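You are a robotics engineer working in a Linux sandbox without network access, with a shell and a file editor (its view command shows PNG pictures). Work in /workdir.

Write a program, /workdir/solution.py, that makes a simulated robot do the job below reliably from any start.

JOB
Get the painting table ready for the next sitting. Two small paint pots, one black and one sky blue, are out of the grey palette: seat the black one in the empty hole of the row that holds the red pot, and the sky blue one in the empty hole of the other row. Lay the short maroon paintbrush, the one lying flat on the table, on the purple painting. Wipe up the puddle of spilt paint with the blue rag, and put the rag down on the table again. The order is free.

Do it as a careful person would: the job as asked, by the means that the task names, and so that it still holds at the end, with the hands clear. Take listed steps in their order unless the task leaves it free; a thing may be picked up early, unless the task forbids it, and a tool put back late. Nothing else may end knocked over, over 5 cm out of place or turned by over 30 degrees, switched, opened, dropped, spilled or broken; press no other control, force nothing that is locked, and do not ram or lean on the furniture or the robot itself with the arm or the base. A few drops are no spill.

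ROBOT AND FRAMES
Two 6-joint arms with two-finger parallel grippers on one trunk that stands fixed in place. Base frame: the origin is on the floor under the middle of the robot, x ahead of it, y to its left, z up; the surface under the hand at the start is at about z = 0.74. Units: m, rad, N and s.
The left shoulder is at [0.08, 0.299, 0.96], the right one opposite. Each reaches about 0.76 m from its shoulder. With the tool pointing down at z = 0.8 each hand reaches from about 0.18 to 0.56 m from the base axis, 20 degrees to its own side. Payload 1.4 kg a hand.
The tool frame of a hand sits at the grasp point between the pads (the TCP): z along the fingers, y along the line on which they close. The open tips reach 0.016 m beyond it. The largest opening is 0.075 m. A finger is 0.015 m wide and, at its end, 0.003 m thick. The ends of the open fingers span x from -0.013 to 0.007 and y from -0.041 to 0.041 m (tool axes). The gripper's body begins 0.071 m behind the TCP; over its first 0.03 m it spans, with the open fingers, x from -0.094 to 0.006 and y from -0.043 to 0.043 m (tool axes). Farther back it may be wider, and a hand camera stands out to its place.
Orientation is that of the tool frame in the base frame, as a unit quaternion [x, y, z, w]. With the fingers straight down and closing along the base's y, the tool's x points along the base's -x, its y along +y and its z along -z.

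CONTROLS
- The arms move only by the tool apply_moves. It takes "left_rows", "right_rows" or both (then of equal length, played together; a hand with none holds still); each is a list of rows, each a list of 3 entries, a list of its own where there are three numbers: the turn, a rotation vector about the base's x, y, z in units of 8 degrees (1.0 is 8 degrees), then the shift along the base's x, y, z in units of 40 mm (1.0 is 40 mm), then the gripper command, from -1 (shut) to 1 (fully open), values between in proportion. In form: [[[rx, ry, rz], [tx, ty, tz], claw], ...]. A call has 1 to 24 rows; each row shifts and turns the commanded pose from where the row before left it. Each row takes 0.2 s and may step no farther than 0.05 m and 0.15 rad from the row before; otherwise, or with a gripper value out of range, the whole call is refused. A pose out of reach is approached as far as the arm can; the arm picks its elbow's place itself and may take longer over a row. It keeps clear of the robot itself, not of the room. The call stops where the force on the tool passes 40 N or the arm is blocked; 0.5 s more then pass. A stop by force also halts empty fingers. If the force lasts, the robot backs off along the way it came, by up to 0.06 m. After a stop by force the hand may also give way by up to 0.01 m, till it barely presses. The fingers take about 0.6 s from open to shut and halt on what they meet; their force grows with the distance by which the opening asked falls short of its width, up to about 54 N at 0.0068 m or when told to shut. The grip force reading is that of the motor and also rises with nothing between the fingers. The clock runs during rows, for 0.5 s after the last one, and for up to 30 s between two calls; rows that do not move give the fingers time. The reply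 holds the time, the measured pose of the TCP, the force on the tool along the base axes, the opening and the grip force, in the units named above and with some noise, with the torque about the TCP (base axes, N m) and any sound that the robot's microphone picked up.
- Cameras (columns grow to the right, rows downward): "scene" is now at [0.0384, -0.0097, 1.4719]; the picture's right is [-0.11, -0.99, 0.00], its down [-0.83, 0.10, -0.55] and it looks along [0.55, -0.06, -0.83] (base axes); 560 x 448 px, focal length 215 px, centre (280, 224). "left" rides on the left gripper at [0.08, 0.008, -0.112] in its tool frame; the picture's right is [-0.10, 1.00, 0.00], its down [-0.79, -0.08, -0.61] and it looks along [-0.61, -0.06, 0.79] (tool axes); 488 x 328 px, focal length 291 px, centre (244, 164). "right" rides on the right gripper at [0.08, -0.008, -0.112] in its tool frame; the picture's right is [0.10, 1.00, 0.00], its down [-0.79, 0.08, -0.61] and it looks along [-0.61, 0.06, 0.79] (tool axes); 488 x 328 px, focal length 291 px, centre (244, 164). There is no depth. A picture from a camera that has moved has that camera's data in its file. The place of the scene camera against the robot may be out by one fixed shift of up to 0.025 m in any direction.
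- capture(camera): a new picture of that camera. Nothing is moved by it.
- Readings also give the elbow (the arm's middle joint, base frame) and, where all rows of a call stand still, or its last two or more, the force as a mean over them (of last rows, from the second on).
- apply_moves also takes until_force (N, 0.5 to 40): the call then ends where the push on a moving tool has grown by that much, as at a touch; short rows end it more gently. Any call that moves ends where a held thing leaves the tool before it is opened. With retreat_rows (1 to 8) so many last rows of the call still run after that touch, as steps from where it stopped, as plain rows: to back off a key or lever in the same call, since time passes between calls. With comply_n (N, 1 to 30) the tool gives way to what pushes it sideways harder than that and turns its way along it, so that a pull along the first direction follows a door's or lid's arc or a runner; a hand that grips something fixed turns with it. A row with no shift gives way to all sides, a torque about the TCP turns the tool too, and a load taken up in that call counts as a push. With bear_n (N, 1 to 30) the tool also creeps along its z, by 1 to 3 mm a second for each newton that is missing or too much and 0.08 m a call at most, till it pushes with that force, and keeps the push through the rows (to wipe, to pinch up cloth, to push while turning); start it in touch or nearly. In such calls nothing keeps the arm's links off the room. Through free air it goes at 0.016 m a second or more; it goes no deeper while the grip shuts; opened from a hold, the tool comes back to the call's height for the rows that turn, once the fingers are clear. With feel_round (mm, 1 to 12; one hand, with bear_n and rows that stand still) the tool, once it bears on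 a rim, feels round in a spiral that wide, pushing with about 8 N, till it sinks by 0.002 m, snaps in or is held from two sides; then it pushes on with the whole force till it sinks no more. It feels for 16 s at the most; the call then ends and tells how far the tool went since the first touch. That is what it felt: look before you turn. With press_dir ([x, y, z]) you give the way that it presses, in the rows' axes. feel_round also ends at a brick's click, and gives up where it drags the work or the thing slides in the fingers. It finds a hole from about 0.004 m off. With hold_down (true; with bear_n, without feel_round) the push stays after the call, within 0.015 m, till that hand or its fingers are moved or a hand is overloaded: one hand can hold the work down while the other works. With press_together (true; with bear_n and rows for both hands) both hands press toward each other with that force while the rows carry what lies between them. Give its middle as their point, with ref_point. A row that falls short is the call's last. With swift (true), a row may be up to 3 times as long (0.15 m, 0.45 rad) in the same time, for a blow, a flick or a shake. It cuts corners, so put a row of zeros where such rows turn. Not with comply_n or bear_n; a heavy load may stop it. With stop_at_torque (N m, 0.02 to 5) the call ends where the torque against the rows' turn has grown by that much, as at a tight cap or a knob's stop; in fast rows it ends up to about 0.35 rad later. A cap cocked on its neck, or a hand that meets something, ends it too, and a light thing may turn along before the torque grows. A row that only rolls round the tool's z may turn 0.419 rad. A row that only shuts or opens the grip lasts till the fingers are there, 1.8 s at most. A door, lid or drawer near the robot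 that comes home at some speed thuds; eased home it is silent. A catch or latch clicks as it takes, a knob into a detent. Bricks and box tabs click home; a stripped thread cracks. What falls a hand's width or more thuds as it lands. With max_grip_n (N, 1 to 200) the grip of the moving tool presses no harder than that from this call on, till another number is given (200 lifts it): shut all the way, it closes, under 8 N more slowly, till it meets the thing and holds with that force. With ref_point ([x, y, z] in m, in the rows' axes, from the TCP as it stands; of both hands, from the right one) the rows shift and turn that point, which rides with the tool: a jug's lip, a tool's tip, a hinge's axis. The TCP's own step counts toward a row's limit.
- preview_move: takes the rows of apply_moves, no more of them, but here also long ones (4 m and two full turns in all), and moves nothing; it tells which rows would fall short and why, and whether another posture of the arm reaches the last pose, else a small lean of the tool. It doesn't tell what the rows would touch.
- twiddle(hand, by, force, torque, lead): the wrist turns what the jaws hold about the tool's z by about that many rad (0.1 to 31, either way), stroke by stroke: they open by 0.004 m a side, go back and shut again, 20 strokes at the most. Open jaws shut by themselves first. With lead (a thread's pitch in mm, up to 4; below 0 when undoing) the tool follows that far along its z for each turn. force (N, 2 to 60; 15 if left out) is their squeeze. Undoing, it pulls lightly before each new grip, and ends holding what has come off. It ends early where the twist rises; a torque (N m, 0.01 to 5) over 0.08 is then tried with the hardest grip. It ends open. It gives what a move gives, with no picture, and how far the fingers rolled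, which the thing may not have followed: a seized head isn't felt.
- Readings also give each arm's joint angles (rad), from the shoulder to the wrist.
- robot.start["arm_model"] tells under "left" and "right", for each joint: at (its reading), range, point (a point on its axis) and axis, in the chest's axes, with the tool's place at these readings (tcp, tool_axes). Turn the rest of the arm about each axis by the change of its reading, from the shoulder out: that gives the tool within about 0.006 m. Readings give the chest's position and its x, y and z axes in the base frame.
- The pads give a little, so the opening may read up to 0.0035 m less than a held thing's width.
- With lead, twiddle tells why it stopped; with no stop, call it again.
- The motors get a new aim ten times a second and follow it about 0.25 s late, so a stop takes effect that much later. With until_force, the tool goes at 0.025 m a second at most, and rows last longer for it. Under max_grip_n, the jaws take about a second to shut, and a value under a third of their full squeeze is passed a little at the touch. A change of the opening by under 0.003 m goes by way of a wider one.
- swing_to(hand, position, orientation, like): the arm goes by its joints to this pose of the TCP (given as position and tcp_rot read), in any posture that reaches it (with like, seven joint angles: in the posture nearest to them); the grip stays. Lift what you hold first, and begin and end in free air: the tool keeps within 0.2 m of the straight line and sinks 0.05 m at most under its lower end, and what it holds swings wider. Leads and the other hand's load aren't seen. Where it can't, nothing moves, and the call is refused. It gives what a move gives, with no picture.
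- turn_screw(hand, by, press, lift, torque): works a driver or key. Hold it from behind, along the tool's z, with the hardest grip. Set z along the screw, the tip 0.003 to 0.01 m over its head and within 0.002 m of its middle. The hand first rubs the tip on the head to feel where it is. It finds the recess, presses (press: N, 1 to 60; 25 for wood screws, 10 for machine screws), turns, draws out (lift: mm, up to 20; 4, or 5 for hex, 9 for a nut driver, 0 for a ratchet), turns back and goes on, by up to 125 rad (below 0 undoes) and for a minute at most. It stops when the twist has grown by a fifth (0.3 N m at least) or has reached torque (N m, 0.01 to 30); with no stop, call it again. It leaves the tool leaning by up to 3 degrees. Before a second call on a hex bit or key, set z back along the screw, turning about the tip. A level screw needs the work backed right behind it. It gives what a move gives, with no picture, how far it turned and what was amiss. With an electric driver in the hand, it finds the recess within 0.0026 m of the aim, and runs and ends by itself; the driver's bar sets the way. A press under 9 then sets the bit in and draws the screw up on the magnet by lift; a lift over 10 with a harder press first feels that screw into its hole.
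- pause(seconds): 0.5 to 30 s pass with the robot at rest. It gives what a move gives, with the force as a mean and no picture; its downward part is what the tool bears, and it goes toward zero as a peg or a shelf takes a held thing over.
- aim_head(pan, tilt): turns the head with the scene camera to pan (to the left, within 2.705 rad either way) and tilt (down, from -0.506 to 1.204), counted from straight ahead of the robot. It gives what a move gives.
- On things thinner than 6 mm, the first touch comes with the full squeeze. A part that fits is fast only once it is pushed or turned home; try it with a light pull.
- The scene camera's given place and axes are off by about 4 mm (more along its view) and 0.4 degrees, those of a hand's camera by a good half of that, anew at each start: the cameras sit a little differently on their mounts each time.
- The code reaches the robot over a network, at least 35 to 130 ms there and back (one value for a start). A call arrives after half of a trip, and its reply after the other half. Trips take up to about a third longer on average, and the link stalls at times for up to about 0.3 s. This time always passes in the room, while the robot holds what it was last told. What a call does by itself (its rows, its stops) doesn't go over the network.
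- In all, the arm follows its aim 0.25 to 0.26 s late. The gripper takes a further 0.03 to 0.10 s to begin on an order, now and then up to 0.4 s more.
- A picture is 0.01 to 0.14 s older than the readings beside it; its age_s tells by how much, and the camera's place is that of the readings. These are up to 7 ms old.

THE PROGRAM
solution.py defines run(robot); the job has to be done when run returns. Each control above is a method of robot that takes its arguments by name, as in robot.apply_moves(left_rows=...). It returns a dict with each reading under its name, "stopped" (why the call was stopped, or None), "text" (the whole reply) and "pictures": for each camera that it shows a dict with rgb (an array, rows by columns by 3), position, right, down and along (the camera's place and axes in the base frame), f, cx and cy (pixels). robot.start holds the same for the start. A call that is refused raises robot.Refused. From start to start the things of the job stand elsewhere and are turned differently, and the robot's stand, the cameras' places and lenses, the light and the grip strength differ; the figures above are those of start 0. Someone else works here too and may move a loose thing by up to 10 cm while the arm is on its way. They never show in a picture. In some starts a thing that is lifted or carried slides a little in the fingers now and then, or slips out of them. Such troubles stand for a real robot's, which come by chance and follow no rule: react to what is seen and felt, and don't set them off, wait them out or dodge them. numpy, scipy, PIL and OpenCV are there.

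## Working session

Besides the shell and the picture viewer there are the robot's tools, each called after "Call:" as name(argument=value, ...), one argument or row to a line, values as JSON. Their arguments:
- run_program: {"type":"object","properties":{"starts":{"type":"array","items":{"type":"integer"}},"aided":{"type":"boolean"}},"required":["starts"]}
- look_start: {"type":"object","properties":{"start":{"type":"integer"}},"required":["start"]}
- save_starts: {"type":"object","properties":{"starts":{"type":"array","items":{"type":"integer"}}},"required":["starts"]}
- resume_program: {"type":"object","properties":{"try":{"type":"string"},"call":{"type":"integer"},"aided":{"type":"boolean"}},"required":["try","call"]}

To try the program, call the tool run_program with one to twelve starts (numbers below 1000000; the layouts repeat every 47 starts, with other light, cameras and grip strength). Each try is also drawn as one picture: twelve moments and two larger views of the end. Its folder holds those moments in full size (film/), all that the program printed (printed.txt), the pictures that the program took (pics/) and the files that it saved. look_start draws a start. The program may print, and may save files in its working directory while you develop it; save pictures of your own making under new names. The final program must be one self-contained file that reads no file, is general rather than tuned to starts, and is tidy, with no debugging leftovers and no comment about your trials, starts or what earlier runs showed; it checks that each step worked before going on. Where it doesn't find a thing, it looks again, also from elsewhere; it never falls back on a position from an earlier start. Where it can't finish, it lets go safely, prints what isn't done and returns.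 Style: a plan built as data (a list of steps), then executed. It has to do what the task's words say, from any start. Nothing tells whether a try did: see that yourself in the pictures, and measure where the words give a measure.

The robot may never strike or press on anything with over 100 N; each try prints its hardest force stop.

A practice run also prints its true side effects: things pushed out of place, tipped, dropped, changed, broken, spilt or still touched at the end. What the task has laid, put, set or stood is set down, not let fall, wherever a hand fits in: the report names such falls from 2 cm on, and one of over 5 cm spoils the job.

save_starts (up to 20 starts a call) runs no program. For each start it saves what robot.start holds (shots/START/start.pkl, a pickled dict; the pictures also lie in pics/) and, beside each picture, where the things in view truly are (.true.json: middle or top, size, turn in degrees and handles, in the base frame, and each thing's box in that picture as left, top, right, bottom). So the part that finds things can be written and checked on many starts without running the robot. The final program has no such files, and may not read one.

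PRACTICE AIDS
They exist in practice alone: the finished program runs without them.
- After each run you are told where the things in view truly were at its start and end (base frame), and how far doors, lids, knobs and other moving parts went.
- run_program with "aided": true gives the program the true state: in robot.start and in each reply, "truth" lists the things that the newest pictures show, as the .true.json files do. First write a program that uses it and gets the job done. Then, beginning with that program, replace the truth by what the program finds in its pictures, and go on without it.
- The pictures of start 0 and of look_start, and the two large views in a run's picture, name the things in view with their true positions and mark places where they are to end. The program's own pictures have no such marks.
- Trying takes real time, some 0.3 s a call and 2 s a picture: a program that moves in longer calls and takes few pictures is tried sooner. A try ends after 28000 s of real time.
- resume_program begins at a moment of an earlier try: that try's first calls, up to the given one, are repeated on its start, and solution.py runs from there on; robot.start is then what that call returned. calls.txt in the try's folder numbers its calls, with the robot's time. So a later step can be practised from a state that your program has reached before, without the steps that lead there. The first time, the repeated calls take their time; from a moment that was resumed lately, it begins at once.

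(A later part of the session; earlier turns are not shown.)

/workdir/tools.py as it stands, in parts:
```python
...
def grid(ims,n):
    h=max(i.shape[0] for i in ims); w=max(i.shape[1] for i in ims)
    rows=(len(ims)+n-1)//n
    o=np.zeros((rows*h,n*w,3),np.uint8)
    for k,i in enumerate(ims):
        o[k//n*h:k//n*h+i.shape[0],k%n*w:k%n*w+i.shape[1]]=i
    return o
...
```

Call:
run_program(
  starts=[194,196,201,203,205,208,210,211,212,213,214,216],
)

```text
start 194: the program ran to its end; ended at 349 s after 209 calls; force stops 0; side effects: none; picture: runs/021_start194/film.png
truly, at the start (base frame, m): black paint pot middle [0.225, 0.228, 0.748], turned -41.0 degrees; near right palette socket top [0.491, 0.311, 0.743], turned 180.0 degrees; sky blue paint pot middle [0.392, 0.23, 0.748], turned 143.0 degrees; far right palette socket top [0.49, 0.269, 0.743], turned 180.0 degrees; short maroon paintbrush middle [0.251, -0.003, 0.744], turned -174.0 degrees; painted canvas panel middle [0.671, -0.007, 0.742], turned -46.0 degrees; paint rag middle [0.467, 0.479, 0.749]; painting table top [0.519, 0.265, 0.74], turned 180.0 degrees; grey paint pot middle [0.533, 0.31, 0.751], turned -32.0 degrees; mauve paint pot middle [0.532, 0.268, 0.751], turned 5.0 degrees; red paint pot middle [0.575, 0.309, 0.751], turned -69.0 degrees; pink paint pot middle [0.574, 0.267, 0.751], turned -32.0 degrees; paint palette middle [0.596, 0.288, 0.748], turned 179.0 degrees; rinse bowl middle [0.591, 0.413, 0.766], turned -145.0 degrees; coral paint pot middle [0.617, 0.308, 0.751], turned 5.0 degrees; ice blue paint pot middle [0.616, 0.266, 0.751], turned 116.0 degrees
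truly, at the end (base frame, m): black paint pot middle [0.491, 0.311, 0.751], turned -64.0 degrees; near right palette socket top [0.491, 0.311, 0.743], turned 180.0 degrees; sky blue paint pot middle [0.49, 0.269, 0.751], turned 113.0 degrees; far right palette socket top [0.49, 0.269, 0.743], turned 180.0 degrees; short maroon paintbrush middle [0.701, -0.08, 0.748], turned 92.0 degrees; painted canvas panel middle [0.67, -0.007, 0.742], turned -46.0 degrees; paint rag middle [0.469, 0.482, 0.749]; painting table top [0.519, 0.265, 0.74], turned 180.0 degrees
seat the black pot in the red pot's row: the pot or its hole is out of reach
lay the brush on the painting: no grasp takes the brush to the painting
lay the brush on the painting: no grasp takes the brush to the painting
lay the brush on the painting: no grasp takes the brush to the painting
Not done: lay the brush on the painting

start 196: the program ran to its end; ended at 496 s after 263 calls; force stops 0; side effects: short maroon paintbrush was let fall 2 cm into its place; picture: runs/021_start196/film.png
truly, at the start (base frame, m): black paint pot middle [0.367, 0.251, 0.748], turned 159.0 degrees; near right palette socket top [0.541, 0.361, 0.743], turned 180.0 degrees; sky blue paint pot middle [0.273, 0.301, 0.748], turned 66.0 degrees; far right palette socket top [0.54, 0.319, 0.743], turned 180.0 degrees; short maroon paintbrush middle [0.389, 0.112, 0.744], turned -114.0 degrees; painted canvas panel middle [0.686, -0.02, 0.742], turned 142.0 degrees; paint rag middle [0.517, 0.529, 0.749]; painting table top [0.569, 0.315, 0.74], turned 180.0 degrees; grey paint pot middle [0.583, 0.36, 0.751], turned -32.0 degrees; mauve paint pot middle [0.582, 0.318, 0.751], turned 5.0 degrees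; red paint pot middle [0.625, 0.359, 0.751], turned -69.0 degrees; pink paint pot middle [0.624, 0.317, 0.751], turned -32.0 degrees; paint palette middle [0.646, 0.338, 0.748], turned 179.0 degrees; rinse bowl middle [0.641, 0.463, 0.766], turned -145.0 degrees; coral paint pot middle [0.667, 0.358, 0.751], turned 5.0 degrees; ice blue paint pot middle [0.666, 0.316, 0.751], turned 116.0 degrees
truly, at the end (base frame, m): black paint pot middle [0.541, 0.361, 0.751], turned -157.0 degrees; near right palette socket top [0.541, 0.361, 0.743], turned 180.0 degrees; sky blue paint pot middle [0.54, 0.319, 0.751], turned 29.0 degrees; far right palette socket top [0.54, 0.319, 0.743], turned 180.0 degrees; short maroon paintbrush middle [0.596, 0.027, 0.748], turned -148.0 degrees; painted canvas panel middle [0.686, -0.02, 0.742], turned 142.0 degrees; paint rag middle [0.507, 0.513, 0.75]; painting table top [0.569, 0.315, 0.74], turned 180.0 degrees
seat the black pot in the red pot's row: staged drop
seat the sky blue pot in the other row: staged drop
lay the brush on the painting: staged drop
The painting table is ready.

start 201: the program ran to its end; ended at 481 s after 272 calls; force stops 0; side effects: none; picture: runs/021_start201/film.png
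truly, at the start (base frame, m): black paint pot middle [0.499, -0.011, 0.748], turned 55.0 degrees; near right palette socket top [0.603, -0.092, 0.743], turned 135.0 degrees; sky blue paint pot middle [0.344, -0.052, 0.748], turned -67.0 degrees; far right palette socket top [0.572, -0.121, 0.743], turned 135.0 degrees; short maroon paintbrush middle [0.325, -0.284, 0.744], turned -134.0 degrees; painted canvas panel middle [0.528, -0.464, 0.742], turned 105.0 degrees; paint rag middle [0.705, 0.044, 0.749]; painting table top [0.59, -0.144, 0.74], turned 135.0 degrees; mauve paint pot middle [0.601, -0.151, 0.751], turned -40.0 degrees; pink paint pot middle [0.63, -0.181, 0.751], turned -77.0 degrees; grey paint pot middle [0.632, -0.122, 0.751], turned -77.0 degrees; ice blue paint pot middle [0.659, -0.212, 0.751], turned 71.0 degrees; paint palette middle [0.66, -0.182, 0.748], turned 134.0 degrees; red paint pot middle [0.661, -0.152, 0.751], turned -114.0 degrees
truly, at the end (base frame, m): black paint pot middle [0.603, -0.093, 0.751], turned 14.0 degrees; near right palette socket top [0.603, -0.093, 0.743], turned 135.0 degrees; sky blue paint pot middle [0.573, -0.122, 0.751], turned -109.0 degrees; far right palette socket top [0.573, -0.122, 0.743], turned 135.0 degrees; short maroon paintbrush middle [0.554, -0.401, 0.748], turned -109.0 degrees; painted canvas panel middle [0.528, -0.464, 0.742], turned 105.0 degrees; paint rag middle [0.684, 0.067, 0.749]; painting table top [0.59, -0.144, 0.74], turned 135.0 degrees; tablet middle [0.535, 0.506, 1.034], turned 137.0 degrees
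seat the black pot in the red pot's row: the pot is no longer where it was seen
seat the sky blue pot in the other row: staged drop
seat the sky blue pot in the other row: the fingers do not get round the pot
The painting table is ready.

start 203: the program ran to its end; ended at 591 s after 339 calls; force stops 0; side effects: none; picture: runs/021_start203/film.png
truly, at the start (base frame, m): black paint pot middle [0.488, -0.137, 0.748], turned -31.0 degrees; near right palette socket top [0.603, -0.092, 0.743], turned 135.0 degrees; sky blue paint pot middle [0.397, -0.063, 0.748], turned -38.0 degrees; far right palette socket top [0.572, -0.121, 0.743], turned 135.0 degrees; short maroon paintbrush middle [0.305, -0.242, 0.744], turned -83.0 degrees; painted canvas panel middle [0.547, -0.469, 0.742], turned -64.0 degrees; paint rag middle [0.705, 0.044, 0.749]; painting table top [0.59, -0.144, 0.74], turned 135.0 degrees; mauve paint pot middle [0.601, -0.151, 0.751], turned -40.0 degrees; pink paint pot middle [0.63, -0.181, 0.751], turned -77.0 degrees; grey paint pot middle [0.632, -0.122, 0.751], turned -77.0 degrees; ice blue paint pot middle [0.659, -0.212, 0.751], turned 71.0 degrees; paint palette middle [0.66, -0.182, 0.748], turned 134.0 degrees; red paint pot middle [0.661, -0.152, 0.751], turned -114.0 degrees; violet paint pot middle [0.689, -0.242, 0.751], turned -3.0 degrees
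truly, at the end (base frame, m): black paint pot middle [0.603, -0.092, 0.751], turned -65.0 degrees; near right palette socket top [0.603, -0.092, 0.743], turned 135.0 degrees; sky blue paint pot middle [0.573, -0.121, 0.751], turned -71.0 degrees; far right palette socket top [0.572, -0.121, 0.743], turned 135.0 degrees; short maroon paintbrush middle [0.533, -0.448, 0.748], turned -110.0 degrees; painted canvas panel middle [0.547, -0.469, 0.742], turned -64.0 degrees; paint rag middle [0.542, 0.146, 0.75]; painting table top [0.59, -0.144, 0.74], turned 135.0 degrees; tablet middle [0.535, 0.506, 1.034], turned 137.0 degrees
seat the black pot in the red pot's row: the pot is no longer where it was seen
seat the sky blue pot in the other row: staged drop
lay the brush on the painting: staged drop
wipe up the puddle and put the rag down: staged drop
wipe up the puddle and put the rag down: the left arm was stopped: stopped in row 14 (left hand): the arm was blocked (forearm on something outside); the commanded pose is now the measured one
wipe up the puddle and put the rag down: the left arm was stopped: stopped in row 13 (left hand): the arm was blocked (forearm on something outside); the commanded pose is now the measured one
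Not done: wipe up the puddle and put the rag down

start 205: the program ran to its end; ended at 459 s after 244 calls; force stops 0; side effects: none; picture: runs/021_start205/film.png
truly, at the start (base frame, m): black paint pot middle [0.284, 0.286, 0.748], turned -43.0 degrees; near right palette socket top [0.541, 0.361, 0.743], turned 180.0 degrees; sky blue paint pot middle [0.332, 0.124, 0.748], turned -174.0 degrees; far right palette socket top [0.54, 0.319, 0.743], turned 180.0 degrees; short maroon paintbrush middle [0.25, 0.016, 0.744], turned -145.0 degrees; painted canvas panel middle [0.709, 0.078, 0.742], turned 2.0 degrees; paint rag middle [0.517, 0.529, 0.749]; painting table top [0.569, 0.315, 0.74], turned 180.0 degrees; mauve paint pot middle [0.582, 0.318, 0.751], turned 5.0 degrees; grey paint pot middle [0.583, 0.36, 0.751], turned -32.0 degrees; pink paint pot middle [0.624, 0.317, 0.751], turned -32.0 degrees; red paint pot middle [0.625, 0.359, 0.751], turned -69.0 degrees; paint palette middle [0.646, 0.338, 0.748], turned 179.0 degrees
truly, at the end (base frame, m): black paint pot middle [0.541, 0.361, 0.751], turned 41.0 degrees; near right palette socket top [0.541, 0.361, 0.743], turned 180.0 degrees; sky blue paint pot middle [0.54, 0.319, 0.751], turned 174.0 degrees; far right palette socket top [0.54, 0.319, 0.743], turned 180.0 degrees; short maroon paintbrush middle [0.647, 0.087, 0.748], turned -87.0 degrees; painted canvas panel middle [0.708, 0.078, 0.742], turned 2.0 degrees; paint rag middle [0.412, 0.442, 0.749]; painting table top [0.569, 0.315, 0.74], turned 180.0 degrees
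seat the black pot in the red pot's row: the pot is no longer where it was seen
seat the sky blue pot in the other row: staged drop
lay the brush on the painting: staged drop
wipe up the puddle and put the rag down: staged drop
The painting table is ready.

start 208: the program ran to its end; ended at 339 s after 200 calls; force stops 0; side effects: none; picture: runs/021_start208/film.png
truly, at the start (base frame, m): black paint pot middle [0.482, -0.114, 0.748], turned 135.0 degrees; near right palette socket top [0.567, -0.127, 0.743], turned 135.0 degrees; sky blue paint pot middle [0.492, -0.042, 0.748], turned 38.0 degrees; far right palette socket top [0.537, -0.156, 0.743], turned 135.0 degrees; short maroon paintbrush middle [0.301, -0.208, 0.744], turned 117.0 degrees; painted canvas panel middle [0.464, -0.489, 0.742], turned 151.0 degrees; paint rag middle [0.669, 0.009, 0.749]; painting table top [0.554, -0.18, 0.74], turned 135.0 degrees; mauve paint pot middle [0.566, -0.187, 0.751], turned -40.0 degrees; pink paint pot middle [0.595, -0.217, 0.751], turned -77.0 degrees; ice blue paint pot middle [0.624, -0.247, 0.751], turned 71.0 degrees; grey paint pot middle [0.596, -0.157, 0.751], turned -77.0 degrees; paint palette middle [0.625, -0.217, 0.748], turned 134.0 degrees; red paint pot middle [0.625, -0.188, 0.751], turned -114.0 degrees; violet paint pot middle [0.653, -0.277, 0.751], turned -3.0 degrees; coral paint pot middle [0.654, -0.218, 0.751], turned -40.0 degrees
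truly, at the end (base frame, m): black paint pot middle [0.567, -0.127, 0.751], turned 113.0 degrees; near right palette socket top [0.567, -0.127, 0.743], turned 135.0 degrees; sky blue paint pot middle [0.537, -0.156, 0.751], turned 16.0 degrees; far right palette socket top [0.537, -0.156, 0.743], turned 135.0 degrees; short maroon paintbrush middle [0.423, -0.576, 0.748], turned 107.0 degrees; painted canvas panel middle [0.462, -0.49, 0.742], turned 151.0 degrees; paint rag middle [0.672, 0.006, 0.749]; painting table top [0.554, -0.18, 0.74], turned 135.0 degrees; tablet middle [0.5, 0.471, 1.034], turned 136.0 degrees
seat the black pot in the red pot's row: staged drop
The painting table is ready.

start 210: the program ran to its end; ended at 540 s after 297 calls; force stops 0; side effects: none; picture: runs/021_start210/film.png
truly, at the start (base frame, m): black paint pot middle [0.402, 0.082, 0.748], turned 16.0 degrees; near right palette socket top [0.603, -0.092, 0.743], turned 135.0 degrees; sky blue paint pot middle [0.409, -0.174, 0.748], turned -38.0 degrees; far right palette socket top [0.572, -0.121, 0.743], turned 135.0 degrees; short maroon paintbrush middle [0.294, -0.17, 0.744], turned 54.0 degrees; painted canvas panel middle [0.503, -0.45, 0.742], turned -132.0 degrees; paint rag middle [0.705, 0.044, 0.749]; painting table top [0.59, -0.144, 0.74], turned 135.0 degrees; mauve paint pot middle [0.601, -0.151, 0.751], turned -40.0 degrees; pink paint pot middle [0.63, -0.181, 0.751], turned -77.0 degrees; grey paint pot middle [0.632, -0.122, 0.751], turned -77.0 degrees; ice blue paint pot middle [0.659, -0.212, 0.751], turned 71.0 degrees; paint palette middle [0.66, -0.182, 0.748], turned 134.0 degrees; red paint pot middle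 [0.661, -0.152, 0.751], turned -114.0 degrees; violet paint pot middle [0.689, -0.242, 0.751], turned -3.0 degrees; coral paint pot middle [0.69, -0.183, 0.751], turned -40.0 degrees
truly, at the end (base frame, m): black paint pot middle [0.603, -0.092, 0.751], turned -32.0 degrees; near right palette socket top [0.602, -0.092, 0.743], turned 135.0 degrees; sky blue paint pot middle [0.577, -0.123, 0.756], turned -60.0 degrees; far right palette socket top [0.572, -0.121, 0.743], turned 135.0 degrees; short maroon paintbrush middle [0.493, -0.461, 0.748], turned 3.0 degrees; painted canvas panel middle [0.503, -0.45, 0.742], turned -132.0 degrees; paint rag middle [0.634, 0.042, 0.75]; painting table top [0.59, -0.144, 0.74], turned 135.0 degrees; tablet middle [0.535, 0.506, 1.034], turned 137.0 degrees
seat the black pot in the red pot's row: the pot is no longer where it was seen
seat the sky blue pot in the other row: staged drop
seat the sky blue pot in the other row: the pot is no longer where it was seen
seat the sky blue pot in the other row: the pot is no longer where it was seen
seat the sky blue pot in the other row: the pot is no longer where it was seen
lay the brush on the painting: the brush is no longer where it was seen
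Not done: seat the sky blue pot in the other row

start 211: the program ran to its end; ended at 431 s after 229 calls; force stops 0; side effects: none; picture: runs/021_start211/film.png
truly, at the start (base frame, m): black paint pot middle [0.367, 0.403, 0.748], turned -77.0 degrees; near right palette socket top [0.541, 0.411, 0.743], turned 180.0 degrees; sky blue paint pot middle [0.28, 0.339, 0.748], turned -115.0 degrees; far right palette socket top [0.54, 0.369, 0.743], turned 180.0 degrees; short maroon paintbrush middle [0.347, 0.204, 0.744], turned 175.0 degrees; painted canvas panel middle [0.709, 0.014, 0.742], turned -71.0 degrees; paint rag middle [0.517, 0.579, 0.749]; painting table top [0.569, 0.365, 0.74], turned 180.0 degrees; grey paint pot middle [0.583, 0.41, 0.751], turned -32.0 degrees; mauve paint pot middle [0.582, 0.368, 0.751], turned 5.0 degrees; red paint pot middle [0.625, 0.409, 0.751], turned -69.0 degrees; pink paint pot middle [0.624, 0.367, 0.751], turned -32.0 degrees; paint palette middle [0.646, 0.388, 0.748], turned 179.0 degrees; rinse bowl middle [0.641, 0.513, 0.766], turned -145.0 degrees
truly, at the end (base frame, m): black paint pot middle [0.541, 0.411, 0.751], turned -50.0 degrees; near right palette socket top [0.541, 0.411, 0.743], turned 180.0 degrees; sky blue paint pot middle [0.54, 0.369, 0.751], turned -120.0 degrees; far right palette socket top [0.54, 0.369, 0.743], turned 180.0 degrees; short maroon paintbrush middle [0.662, -0.081, 0.748], turned 44.0 degrees; painted canvas panel middle [0.709, 0.014, 0.742], turned -71.0 degrees; paint rag middle [0.506, 0.565, 0.748]; painting table top [0.569, 0.365, 0.74], turned 180.0 degrees
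seat the black pot in the red pot's row: staged drop
seat the sky blue pot in the other row: staged drop
The painting table is ready.

start 212: the program ran to its end; ended at 368 s after 200 calls; force stops 0; side effects: none; picture: runs/021_start212/film.png
truly, at the start (base frame, m): black paint pot middle [0.4, 0.025, 0.748], turned 129.0 degrees; near right palette socket top [0.603, -0.092, 0.743], turned 135.0 degrees; sky blue paint pot middle [0.449, -0.037, 0.748], turned 171.0 degrees; far right palette socket top [0.572, -0.121, 0.743], turned 135.0 degrees; short maroon paintbrush middle [0.293, -0.144, 0.744], turned 108.0 degrees; painted canvas panel middle [0.549, -0.472, 0.742], turned -136.0 degrees; paint rag middle [0.705, 0.044, 0.749]; painting table top [0.59, -0.144, 0.74], turned 135.0 degrees; mauve paint pot middle [0.601, -0.151, 0.751], turned -40.0 degrees; pink paint pot middle [0.63, -0.181, 0.751], turned -77.0 degrees; grey paint pot middle [0.632, -0.122, 0.751], turned -77.0 degrees; ice blue paint pot middle [0.659, -0.212, 0.751], turned 71.0 degrees; paint palette middle [0.66, -0.182, 0.748], turned 134.0 degrees; red paint pot middle [0.661, -0.152, 0.751], turned -114.0 degrees; violet paint pot middle [0.689, -0.242, 0.751], turned -3.0 degrees; coral paint pot middle [0.69, -0.183, 0.751], turned -40.0 degrees
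truly, at the end (base frame, m): black paint pot middle [0.603, -0.092, 0.751], turned 68.0 degrees; near right palette socket top [0.603, -0.092, 0.743], turned 135.0 degrees; sky blue paint pot middle [0.57, -0.118, 0.755], turned 133.0 degrees; far right palette socket top [0.572, -0.121, 0.743], turned 135.0 degrees; short maroon paintbrush middle [0.543, -0.473, 0.748], turned 94.0 degrees; painted canvas panel middle [0.548, -0.472, 0.742], turned -136.0 degrees; paint rag middle [0.707, 0.055, 0.749]; painting table top [0.59, -0.144, 0.74], turned 135.0 degrees; tablet middle [0.535, 0.506, 1.034], turned 137.0 degrees
seat the sky blue pot in the other row: staged drop
lay the brush on the painting: the brush is no longer where it was seen
The painting table is ready.

start 213: the program ran to its end; ended at 502 s after 277 calls; force stops 0; side effects: none; picture: runs/021_start213/film.png
truly, at the start (base frame, m): black paint pot middle [0.468, -0.072, 0.748], turned 122.0 degrees; near right palette socket top [0.567, -0.127, 0.743], turned 135.0 degrees; sky blue paint pot middle [0.376, -0.014, 0.748], turned 97.0 degrees; far right palette socket top [0.537, -0.156, 0.743], turned 135.0 degrees; short maroon paintbrush middle [0.253, -0.094, 0.744], turned 122.0 degrees; painted canvas panel middle [0.451, -0.471, 0.742], turned -110.0 degrees; paint rag middle [0.669, 0.009, 0.749]; painting table top [0.554, -0.18, 0.74], turned 135.0 degrees; mauve paint pot middle [0.566, -0.186, 0.751], turned -40.0 degrees; pink paint pot middle [0.595, -0.217, 0.751], turned -77.0 degrees; grey paint pot middle [0.596, -0.157, 0.751], turned -77.0 degrees; ice blue paint pot middle [0.624, -0.247, 0.751], turned 71.0 degrees; paint palette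 middle [0.625, -0.217, 0.748], turned 134.0 degrees; red paint pot middle [0.625, -0.188, 0.751], turned -114.0 degrees; violet paint pot middle [0.653, -0.277, 0.751], turned -3.0 degrees; coral paint pot middle [0.654, -0.218, 0.751], turned -40.0 degrees
truly, at the end (base frame, m): black paint pot middle [0.567, -0.127, 0.751], turned 91.0 degrees; near right palette socket top [0.567, -0.127, 0.743], turned 135.0 degrees; sky blue paint pot middle [0.537, -0.156, 0.751], turned 51.0 degrees; far right palette socket top [0.537, -0.156, 0.743], turned 135.0 degrees; short maroon paintbrush middle [0.44, -0.474, 0.748], turned 116.0 degrees; painted canvas panel middle [0.451, -0.471, 0.742], turned -110.0 degrees; paint rag middle [0.588, 0.049, 0.751]; painting table top [0.554, -0.18, 0.74], turned 135.0 degrees; tablet middle [0.5, 0.471, 1.034], turned 137.0 degrees
seat the black pot in the red pot's row: staged drop
seat the sky blue pot in the other row: staged drop
lay the brush on the painting: the brush is no longer where it was seen
The painting table is ready.

start 214: the program ran to its end; ended at 470 s after 256 calls; force stops 0; side effects: short maroon paintbrush was let fall 2 cm into its place; picture: runs/021_start214/film.png
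truly, at the start (base frame, m): black paint pot middle [0.416, 0.102, 0.748], turned -136.0 degrees; near right palette socket top [0.603, -0.092, 0.743], turned 135.0 degrees; sky blue paint pot middle [0.441, -0.008, 0.748], turned -133.0 degrees; far right palette socket top [0.572, -0.121, 0.743], turned 135.0 degrees; short maroon paintbrush middle [0.253, -0.193, 0.744], turned -130.0 degrees; painted canvas panel middle [0.43, -0.378, 0.742], turned 88.0 degrees; paint rag middle [0.705, 0.044, 0.749]; painting table top [0.59, -0.144, 0.74], turned 135.0 degrees; mauve paint pot middle [0.601, -0.151, 0.751], turned -40.0 degrees; pink paint pot middle [0.63, -0.181, 0.751], turned -77.0 degrees; grey paint pot middle [0.632, -0.122, 0.751], turned -77.0 degrees; ice blue paint pot middle [0.659, -0.212, 0.751], turned 71.0 degrees; paint palette middle [0.66, -0.182, 0.748], turned 134.0 degrees; red paint pot middle [0.661, -0.152, 0.751], turned -114.0 degrees; coral paint pot middle [0.69, -0.183, 0.751], turned -40.0 degrees; violet paint pot middle [0.689, -0.242, 0.751], turned -3.0 degrees
truly, at the end (base frame, m): black paint pot middle [0.512, -0.11, 0.748], turned -32.0 degrees; near right palette socket top [0.603, -0.092, 0.743], turned 135.0 degrees; sky blue paint pot middle [0.57, -0.117, 0.756], turned -165.0 degrees; far right palette socket top [0.572, -0.121, 0.743], turned 135.0 degrees; short maroon paintbrush middle [0.417, -0.35, 0.748], turned -137.0 degrees; painted canvas panel middle [0.43, -0.378, 0.742], turned 88.0 degrees; paint rag middle [0.679, 0.058, 0.751]; painting table top [0.59, -0.144, 0.74], turned 135.0 degrees; tablet middle [0.535, 0.506, 1.034], turned 136.0 degrees
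seat the black pot in the red pot's row: staged drop
seat the black pot in the red pot's row: the pot is no longer where it was seen
seat the black pot in the red pot's row: the pot is no longer where it was seen
seat the black pot in the red pot's row: the pot is no longer where it was seen
seat the sky blue pot in the other row: staged drop
lay the brush on the painting: staged drop
Not done: seat the black pot in the red pot's row

start 216: the program ran to its end; ended at 392 s after 234 calls; force stops 0; side effects: none; picture: runs/021_start216/film.png
truly, at the start (base frame, m): black paint pot middle [0.433, 0.059, 0.748], turned 112.0 degrees; near right palette socket top [0.638, -0.056, 0.743], turned 135.0 degrees; sky blue paint pot middle [0.458, -0.143, 0.748], turned 143.0 degrees; far right palette socket top [0.608, -0.085, 0.743], turned 135.0 degrees; short maroon paintbrush middle [0.308, -0.222, 0.744], turned -121.0 degrees; painted canvas panel middle [0.508, -0.429, 0.742], turned 55.0 degrees; paint rag middle [0.74, 0.08, 0.749]; painting table top [0.625, -0.109, 0.74], turned 135.0 degrees; mauve paint pot middle [0.637, -0.116, 0.751], turned -40.0 degrees; pink paint pot middle [0.666, -0.146, 0.751], turned -77.0 degrees; grey paint pot middle [0.667, -0.087, 0.751], turned -77.0 degrees; ice blue paint pot middle [0.695, -0.176, 0.751], turned 71.0 degrees; paint palette middle [0.695, -0.147, 0.748], turned 134.0 degrees; red paint pot middle [0.696, -0.117, 0.751], turned -114.0 degrees; violet paint pot middle [0.724, -0.207, 0.751], turned -3.0 degrees
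truly, at the end (base frame, m): black paint pot middle [0.638, -0.056, 0.751], turned 65.0 degrees; near right palette socket top [0.638, -0.056, 0.743], turned 135.0 degrees; sky blue paint pot middle [0.608, -0.086, 0.751], turned 126.0 degrees; far right palette socket top [0.608, -0.085, 0.743], turned 135.0 degrees; short maroon paintbrush middle [0.551, -0.488, 0.748], turned -94.0 degrees; painted canvas panel middle [0.507, -0.429, 0.742], turned 55.0 degrees; paint rag middle [0.59, 0.126, 0.749]; painting table top [0.625, -0.109, 0.74], turned 135.0 degrees; tablet middle [0.571, 0.541, 1.034], turned 136.0 degrees
seat the sky blue pot in the other row: the pot is no longer where it was seen
wipe up the puddle and put the rag down: staged drop
The painting table is ready.
```

```bash
cd /workdir && for s in 210 212 214; do echo "== $s"; grep -n "" runs/021_start$s/trace.txt | sed -n '1,200p' | awk '/DROP/{p=1} /NOW \(.(brush|painting)|laid\?/{p=0} p' | cut -d: -f2- | cut -c1-170 | grep -v "held\|settle" | head -34; done; echo == 203; tail -32 runs/021_start203/trace.txt | cut -c1-170
```

```text
== 210
157.3 c82 DROP at [584.1 -129.7 804.9]
158.7 c83 grip right 0.044 -> 0.0442 0.0 [582.7 -130.1 802.7]
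158.7 c84 PRINT seat the sky blue pot in the other row: staged drop
160.2 c85 grip right 0.056 -> 0.0564 0.0 [582.9 -130.4 802.7]
170.1 c92 NOW None
170.1 c93 PLAN pot [545.0 -119.0 753.5] [571.8 -126.8 765.5] 1.21 right h-0.24 t0.35 l0.00 h-0.07 t0.35 l0.00
185.2 c97  p24 pot [570.1 -129.5 748.4][-1.6 0.4] 104 49 guess [545.0 -119.0 753.5]
188.9 c101  p25 pot None 104 40 guess [570.1 -129.5 748.4]
188.9 c101 PRINT seat the sky blue pot in the other row: the pot is no longer where it was seen
190.7 c102 grip right 0.070 -> 0.0701 0.1 [564.4 -128.7 769.8]
200.9 c109 NOW None
200.9 c110 PLAN pot [541.5 -121.7 763.5] [570.7 -126.7 765.5] 1.19 right h-0.15 t0.35 l0.00 h-0.07 t0.35 l0.00
215.5 c114  p27 pot None 104 45 guess [541.5 -121.7 763.5]
215.5 c114 PRINT seat the sky blue pot in the other row: the pot is no longer where it was seen
217.4 c115 grip right 0.071 -> 0.07 0.0 [527.1 -120.2 834.0]
226.8 c122 NOW None
226.8 c123 PLAN pot [541.5 -122.2 763.5] [570.8 -127.0 765.5] 1.13 right h0.05 t0.35 l0.00 h-0.07 t0.35 l0.00
241.3 c127  p29 pot [566.1 -128.7 752.0][-2.3 0.5] 104 50 guess [541.5 -122.2 763.5]
245.2 c131  p30 pot None 104 42 guess [566.1 -128.7 752.0]
245.2 c131 PRINT seat the sky blue pot in the other row: the pot is no longer where it was seen
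247.2 c132 grip right 0.070 -> 0.0702 0.0 [561.7 -129.4 775.3]
== 212
133.2 c76 DROP at [564.7 -114.3 810.2]
134.6 c77 grip right 0.045 -> 0.0455 0.1 [565.1 -114.5 810.7]
134.6 c78 PRINT seat the sky blue pot in the other row: staged drop
136.2 c79 grip right 0.057 -> 0.0574 0.1 [565.4 -114.1 810.8]
145.9 c86 NOW None
145.9 c87 PLAN pot [571.8 -121.9 763.5] [572.9 -119.7 765.5] 1.57 right h0.73 t0.42 l0.00 h0.04 t0.42 l0.00
159.0 c92  p23 palette [-0.8 -0.9 2.6][-0.2 0.2 -0.9] 162 124
159.0 c92  p23 pot [573.0 -119.0 755.6][2.2 -3.7] 104 81 guess [572.9 -119.7 758.5]
== 214
 63.9 c32 DROP at [581.7 -72.2 807.1]
 65.2 c33 grip right 0.045 -> 0.0451 0.0 [583.3 -71.6 807.4]
 65.2 c34 PRINT seat the black pot in the red pot's row: staged drop
 66.8 c35 grip right 0.057 -> 0.057 0.1 [583.4 -71.8 807.3]
 76.7 c42 NOW None
 76.7 c43 PLAN pot [579.0 -69.0 753.5] [602.0 -92.9 765.5] 2.02 right h0.52 t0.56 l0.00 h-0.14 t0.56 l0.00
 92.8 c47  p9 pot None 51 16 guess [579.0 -69.0 753.5]
 92.8 c47 PRINT seat the black pot in the red pot's row: the pot is no longer where it was seen
 95.3 c48 grip right 0.069 -> 0.0691 0.2 [559.9 -78.7 820.7]
104.9 c55 NOW None
104.9 c56 PLAN pot [579.0 -69.0 753.5] [603.5 -91.7 765.5] 2.03 right h0.32 t0.56 l0.00 h-0.13 t0.56 l0.00
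121.3 c60  p11 pot None 104 33 guess [579.0 -69.0 753.5]
121.3 c60 PRINT seat the black pot in the red pot's row: the pot is no longer where it was seen
123.6 c61 grip right 0.070 -> 0.0704 0.1 [556.5 -76.9 821.6]
133.4 c68 NOW None
133.4 c69 PLAN pot [579.0 -69.0 753.5] [601.0 -90.1 765.5] 2.03 right h0.32 t0.56 l0.00 h-0.13 t0.56 l0.00
149.2 c73  p13 pot None 104 32 guess [579.0 -69.0 753.5]
149.2 c73 PRINT seat the black pot in the red pot's row: the pot is no longer where it was seen
151.0 c74 grip right 0.070 -> 0.0702 0.0 [555.9 -74.9 821.3]
160.6 c81 NOW ('drop', 1.0, array([-0.00003995,  0.00088715,  0.        ]))
160.6 c82 PLAN pot [439.0 -7.0 753.5] [570.7 -118.6 765.5] 1.04 right h0.66 t0.35 l0.00 h0.04 t0.35 l0.00
177.3 c86  p15 pot [443.9 -13.9 752.2][0.5 2.3] 104 73 guess [439.0 -7.0 753.5]
180.7 c90  p16 pot [444.3 -11.0 752.6][0.6 2.2] 104 80 guess [443.9 -13.9 752.2]
182.9 c93  p17 pot [444.1 -9.2 752.8][1.0 2.2] 104 78 guess [444.3 -11.0 752.6]
185.5 c94 grip right 0.000 -> 0.0367 19.9 [444.3 -11.9 759.6]
190.2 c98 DROP at [568.6 -114.7 806.1]
191.4 c99 grip right 0.045 -> 0.0446 0.2 [569.0 -115.5 806.7]
191.4 c100 PRINT seat the sky blue pot in the other row: staged drop
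192.8 c101 grip right 0.057 -> 0.0565 0.0 [568.9 -115.5 806.8]
202.3 c108 NOW None
202.3 c109 PLAN pot [570.1 -120.6 763.5] [569.5 -120.0 765.5] 1.44 right h0.74 t0.35 l0.00 h0.04 t0.35 l0.00
216.0 c114  p21 palette [2.2 -1.4 0.0][-4.1 1.1 0.5] 156 115
216.0 c114  p21 pot [568.6 -119.2 756.4][1.8 -3.0] 104 79 guess [569.5 -120.0 758.5]
260.2 c136 DROP at [419.1 -348.4 796.6]
== 203
450.8 c249 PLAN pinch right 0.18 [511.2 101.2 757.0] h0.73 t0.57 l0.00
450.8 c249 PLAN wipe 0.00 h-0.14 t-0.00 l0.00 444 [448.5 227.2 740.0]
450.8 c249 PLAN wipe 1.06 h0.95 t0.80 l0.00 444 [448.5 227.2 740.0]
463.6 c253 settle [518.8 136.2 777.0] err [0.0 -1.5 3.3] lag [0.1 -2.7 6.9]
471.4 c262 touch [518.8 136.2 757.0] err [0.8 -0.0 3.2] lag [3.5 -1.9 13.8] f 5.0
473.7 c263 grip left 0.000 -> 0.008 48.4 [518.0 133.8 759.4]
473.7 c263 PLAN wipe 0.00 h-0.14 t-0.00 l0.00 444 [448.5 227.2 740.0]
488.3 c274 touch [447.6 244.4 757.0] err [22.3 -10.8 18.7] lag [29.3 -17.8 33.7] f 9.6
498.1 c277 STOPPED stopped in row 14 (left hand): the arm was blocked (forearm on something outside); the commanded pose is now the measured one
498.1 c277 PRINT wipe up the puddle and put the rag down: the left arm was stopped: stopped in row 14 (left hand): the arm was blocked (forearm on something outside); the
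503.0 c281 settle [519.6 136.2 768.2] err [1.5 -1.6 5.7] lag [3.9 4.7 8.9]
508.0 c287 touch [519.6 136.2 760.2] err [0.2 0.0 0.0] lag [2.6 3.2 13.2] f 3.7
510.2 c289 grip left 0.025 -> 0.025 0.2 [519.1 135.6 761.1]
520.8 c296 laid? True [535.8 -445.1 744.5] h1.22 L200 0.45 [88.0 58.8]
520.8 c296 NOW None
520.8 c296 PLAN pinch left -0.26 [521.2 143.7 757.0] h-0.31 t0.10 l0.00
520.8 c296 PLAN pinch right 0.22 [518.8 126.2 757.0] h0.74 t0.67 l0.00
520.8 c296 PLAN wipe 0.00 h-0.14 t-0.00 l0.00 444 [448.5 227.2 740.0]
520.8 c296 PLAN wipe 1.06 h0.95 t0.80 l0.00 444 [448.5 227.2 740.0]
537.0 c300 settle [521.2 143.7 777.0] err [4.7 -0.3 -1.0] lag [1.1 2.0 6.3]
542.9 c307 touch [521.2 143.7 757.0] err [1.7 0.7 3.6] lag [3.9 3.7 11.9] f 4.6
545.2 c308 grip left 0.000 -> 0.0081 41.1 [521.9 141.9 760.6]
545.2 c308 PLAN wipe 0.00 h-0.14 t-0.00 l0.00 444 [448.5 227.2 740.0]
557.4 c316 touch [447.6 244.4 757.0] err [22.6 -7.3 24.1] lag [26.6 -11.3 30.1] f 7.9
567.1 c319 STOPPED stopped in row 13 (left hand): the arm was blocked (forearm on something outside); the commanded pose is now the measured one
567.1 c319 PRINT wipe up the puddle and put the rag down: the left arm was stopped: stopped in row 13 (left hand): the arm was blocked (forearm on something outside); the
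571.8 c323 settle [522.9 144.4 768.6] err [2.7 -1.9 6.8] lag [3.0 4.4 8.2]
577.7 c330 touch [522.9 144.4 760.6] err [0.2 -0.3 -1.1] lag [2.4 2.5 13.3] f 4.9
579.9 c332 grip left 0.025 -> 0.0249 0.1 [522.5 145.2 760.6]
590.5 c339 laid? True [535.8 -445.1 744.5] h1.22 L200 0.45 [88.0 58.8]
590.5 c339 laid? True [535.8 -445.1 744.5] h1.22 L200 0.45 [88.0 58.8]
590.5 c339 PRINT Not done: wipe up the puddle and put the rag down
```

```bash
cd /workdir && sed -n 1,77p src/d_track.py; sed -n 146,223p src/b_view.py; cat ov.py
```

```text
def palette_outline(view, palette):
    """The rims of the seated pots and the edges of the empty holes."""
    rings = [ring_outline(view, palette.cell(i), HOLE_RADIUS, 64) if i in palette.empty
             else seated_outline(view, palette.cell(i, SEATED_RIM)) for i in range(len(CELLS))]
    return [np.concatenate(part) for part in zip(*rings)]


def match_palette(view, palette, pivot, start, reach):
    """The correction of the view (turn and shift) with which the palette's known colours match the picture."""
    spots, known = palette.place(SPOTS), np.isfinite(palette.looks[:, 0])
    spots, looks = spots[known], palette.looks[known]
    per_metre = view.f / length(palette.middle - view.origin)
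    image = view.seen(blur(opponent(view.tone), max(0.002 * per_metre, 1.0)))

    def score(values, offsets=np.zeros((1, 3))):
        found = sample(image, view.corrected(values, pivot).project(spots - offsets[:, None]))
        seen = np.isfinite(found[..., :1])
        count = seen.sum(axis=1, keepdims=True) + 1e-6
        a, b = (np.where(seen, c - (np.nan_to_num(c) * seen).sum(axis=1, keepdims=True) / count, 0) * [1, 1.5, 1.5]
                for c in (found, looks[None]))
        match = (a * b).sum(axis=(1, 2)) / np.sqrt((a * a).sum(axis=(1, 2)) * (b * b).sum(axis=(1, 2)) + 1e-9)
        return match * np.minimum(count[:, 0, 0] / (0.3 * len(spots)), 1) ** 0.5

    steps = np.arange(-reach, reach + 0.001, 0.008)
    offsets = np.array([(x, y, 0) for x in steps for y in steps])
    guesses = []
    for spin in (0,) if reach < 0.03 else (0, -0.1, 0.1):
        values = start + [0, 0, spin, 0, 0, 0]
        scores = score(values, offsets).reshape(len(steps), -1)
        tops = np.flatnonzero(scores == ndimage.maximum_filter(scores, 3))
        guesses += [(scores.flat[i], values + np.r_[0, 0, 0, offsets[i]]) for i in tops]
    scale = np.array([0.03, 0.03, 0.03, 0.004, 0.004, 0.006])
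    fits = [minimize(lambda v: 0.004 * ((v - start / scale)[[0, 1, 5]] ** 2).sum() - score(v * scale)[0], guess / scale,
                     method="Nelder-Mead", options={"initial_simplex": guess / scale + np.r_[np.eye(6), np.zeros((1, 6))],
                                                    "xatol": 0.1, "fatol": 0.002})
            for _, guess in sorted(guesses, key=lambda guess: -guess[0])[:4]]
    best = min(fits, key=lambda fit: fit.fun)
    return best.x * scale


def locate_palette(view, palette, pivot, start, reach):
    """The correction of the view that puts most of the palette's rings on edges in the picture, or None."""
    image, spread = edge_image(view), np.array([0.025, 0.025, 0.025, 0.005, 0.005, 0.005])
    guesses = [match_palette(view, palette, pivot, start, reach), start]
    guesses += [guess + np.r_[0, 0, 0, 0.005 * sign * view.axes[:, 2]] for guess in guesses for sign in (-1, 1)]
    values, in_sight, on_edge = best_fit(
        fit_edges(image, lambda v: palette_outline(view.corrected(v, pivot), palette), guess, spread, (10, 7, 5, 3, 2, 2))
        for guess in guesses)
    view.info = (in_sight.sum(), on_edge.sum())  # dbg
    return values if on_edge.sum() > max(50 if reach > 0.01 else 15, 0.63 * in_sight.sum()) else None


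def fit_pot(view, paint, guesses, spread, floor):
    """The middle of the rim and the axes of the pot that fits best, from guesses of its rim and lean; or None."""
    image, radius = edge_image(view) @ paint.contrast, view.f * POT_RIM / length(guesses[0][:3] - view.origin)
    values, in_sight, on_edge = best_fit(
        fit_edges(image, lambda v: pot_outline(view, v[:3], turn([*v[3:], 0]), floor), guess, np.repeat(spread, (3, 2)),
                  np.geomspace(max(0.3 * radius, 4), 2, 7)) for guess in guesses)
    view.info = (in_sight.sum(), on_edge.sum())  # dbg
    return (values[:3], turn([*values[3:], 0])) if on_edge.sum() > max(25, 0.45 * in_sight.sum()) else None


def locate_pot(view, paint, near, reach, floor=-math.inf):
    """The middle of the rim and the axes of a pot that stands within reach of a place, or None."""
    top = TopView(view, near, reach + 0.035, 0.0015, near[2] - TABLE_Z)
    _, rim = find_pot(top, paint, top.near(near, reach))
    rims = [near] + [rim + step * unit(flat(rim - view.origin)) for step in (-0.01, 0, 0.01, 0.02)]
    return fit_pot(view, paint, [np.r_[rim, 0, 0] for rim in rims], (0.01, 0.05), floor)


def locate_pot_at_hole(view, paint, seat):
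    """The same for a pot that has been let go in a hole: seated, or else leaning in from the hole's edge."""
    askew = [np.r_[seat + 0.0055 * side + 0.007 * UP, lean * np.cross(side, UP)[:2]] for side in circle(6) for lean in (0, 0.25)]
    return fit_pot(view, paint, [np.r_[seat, 0, 0]] + askew, (0.002, 0.08), TABLE_Z + PALETTE_TOP)

        cv2.fillConvexPoly(filled, cv2.convexHull(cv2.findNonZero(mask.astype(np.uint8))), 1)
    return filled > 0


def grown(mask, radius):
    """The mask widened by so many pixels, or narrowed where they are below zero."""
    return (cv2.dilate if radius > 0 else cv2.erode)(mask.astype(np.uint8), disc(abs(radius))) > 0


def fit_edges(image, outline, start, spread, reaches, guess=None):
    """Fits a model to the edges of an image (nan where hidden; with one channel, higher inside than outside).

    outline(values) gives pixels and their outward normals. The search begins at the guess, or else at the start,
    to which the values are drawn as the spread tells. Returns the values, and for each point whether it is in
    sight and whether it lies on an edge.
    """
    values = np.array(start if guess is None else guess, float)
    for reach in reaches:
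        pixels, normals = outline(values)
        steps = np.arange(-reach - 0.75, reach + 0.76, 0.25)
        profiles = sample(image, pixels[:, None] + steps[:, None] * normals[:, None])
        falls = np.nan_to_num(profiles[:, :-6] - profiles[:, 6:])
        slopes = falls.clip(0) if image.ndim == 2 else np.linalg.norm(falls, axis=-1)
        in_sight = np.isfinite(profiles[:, abs(steps) < 1 + reach / 3]).reshape(len(pixels), -1).all(axis=1)
        steps = steps[3:-3]
        crests = np.zeros_like(slopes)
        crests[:, 1:-1] = slopes[:, 1:-1] * (slopes[:, 1:-1] >= slopes[:, 2:]) * (slopes[:, 1:-1] >= slopes[:, :-2])
        best = np.argmax(np.sqrt(crests) * np.exp(-0.5 * (steps / (0.7 * reach)) ** 2), axis=1)
        strength = np.clip(crests[np.arange(len(best)), best] / 0.1, 0, 1) * in_sight
        found = steps[best]
        nudges = np.diag(spread) * 0.02
        jacobian = np.stack([((outline(values + d)[0] - pixels) * normals).sum(axis=1) / 0.02 for d in nudges], axis=1)
        change = np.zeros(len(values))
        for width in (reach, reach / 2, reach / 4, reach / 5):
            weights = strength / (1 + ((found - jacobian @ change) / max(width, 0.6)) ** 2) ** 2 / max(reach / 2, 1) ** 2
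            change = np.linalg.solve(jacobian.T @ (jacobian * weights[:, None]) + np.eye(len(values)),
                                     jacobian.T @ (weights * found) + (start - values) / spread)
        values = values + change * spread
    return values, in_sight, (abs(found - jacobian @ change) < 1.0) & (strength > 0.3)


def edge_image(view):
    """Colours for finding edges, without the small glints."""
    dull = cv2.morphologyEx(view.tone, cv2.MORPH_OPEN, np.ones((3, 3), np.uint8))
    return view.seen(blur(opponent(dull) * np.float32([1, 1.5, 1.5]), 0.6))


def best_fit(fits):
    """Of several results of fit_edges, the one that explains the picture best."""
    return max(fits, key=lambda fit: fit[2].sum() - 0.4 * fit[1].sum())


def ring_outline(view, middle, radius, count, axes=np.eye(3)):
    """Pixels and outward normals of a circle."""
    pixels = view.project(middle + radius * circle(count) @ axes.T)
    return pixels, unit(np.roll(pixels, -1, axis=0) - np.roll(pixels, 1, axis=0))[:, ::-1] * [-1, 1]


def seated_outline(view, rim):
    """The outline of a seated pot: its rim, and on the near side the line where its wall meets the palette."""
    top, normals = ring_outline(view, rim, POT_RIM, 24)
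    low, _ = ring_outline(view, at_height(rim, PALETTE_TOP), POT_WALL, 24)
    return np.where(((low - top) * normals).sum(axis=1, keepdims=True) > 0, low, top), normals


def pot_outline(view, rim, axes, floor=-math.inf):
    """The whole rim of a pot, and the outline of as much of its wall as faces the camera and is above a floor."""
    eye, taper = (view.origin - rim) @ axes, (POT_WALL - POT_FOOT) / POT_HEIGHT
    span = math.acos(np.clip((POT_WALL + taper * eye[2]) / length(eye[:2]), -1, 1))
    angles = heading_of(eye) + span * np.r_[-np.ones(8), np.linspace(-0.8, 0.8, 24), np.ones(8)]
    spokes = np.stack([np.cos(angles), np.sin(angles)], axis=1) @ axes[:, :2].T
    depths = np.clip(rim[2] + POT_WALL * spokes[:, 2] - floor, 0.002, POT_HEIGHT)
    depths *= np.r_[np.linspace(0.3, 0.8, 8), np.ones(24), np.linspace(0.8, 0.3, 8)]
    wall = view.project(rim + (POT_WALL - taper * depths)[:, None] * spokes - depths[:, None] * axes[:, 2])
    normals = np.concatenate([np.gradient(part, axis=0) for part in np.split(wall, (8, 32))])
    ring, ring_normals = ring_outline(view, rim, POT_RIM, 64, axes)
    shows = span > 0.5
    return np.r_[ring, wall if shows else wall + 1e4], np.r_[ring_normals, unit(normals)[:, ::-1] * [-1, 1]]
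import sys,glob,cv2,numpy as np
from tools import grid
run=glob.glob(f'/workdir/runs/{sys.argv[1]}')[0]; ims=[]
for k in sys.argv[2].split(','):
    f=f'{run}/ov_{int(k):03d}.jpg'; im=cv2.imread(f)
    if im is None:
        import pickle; L=[r for t,r in pickle.load(open(run+'/log.pkl','rb')) if t=='shot']; p=list(L[int(k)]['pictures'].values())[0]['rgb']; im=cv2.resize(p,None,fx=2,fy=2,interpolation=cv2.INTER_CUBIC)[...,::-1]
        if p.shape[0]<400: im=im[::-1,::-1]
    im=np.ascontiguousarray(im[170:656,190:790] if im.shape[0]<800 else im[200:686,180:900]); cv2.putText(im,k,(4,20),0,.7,(0,255,0),2); ims.append(im)
cv2.imwrite('/workdir/tmp/a.png',grid(ims,3))
```

```bash
cd /workdir && python - <<'E'
import cv2,numpy as np,pickle
from tools import grid
ims=[]
for s,ks in ((210,(24,25,29)),(212,(23,)),(214,(9,11,21))):
  for k in ks:
    im=cv2.imread(f'runs/021_start{s}/ov_{k:03d}.jpg')[100:600,220:760].copy(); cv2.putText(im,f'{s} p{k}',(4,20),0,.7,(0,255,0),2); ims.append(im)
f=sorted(__import__('glob').glob('runs/021_start203/left_*'))[-1]; ims.append(cv2.resize(cv2.imread(f),(540,500)))
import glob
ims.append(cv2.resize(cv2.imread(sorted(glob.glob('runs/021_start203/film/*'))[-2]),(540,500)))
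cv2.imwrite('tmp/a.png',grid(ims,3))
E
```

```text
(no output)
```

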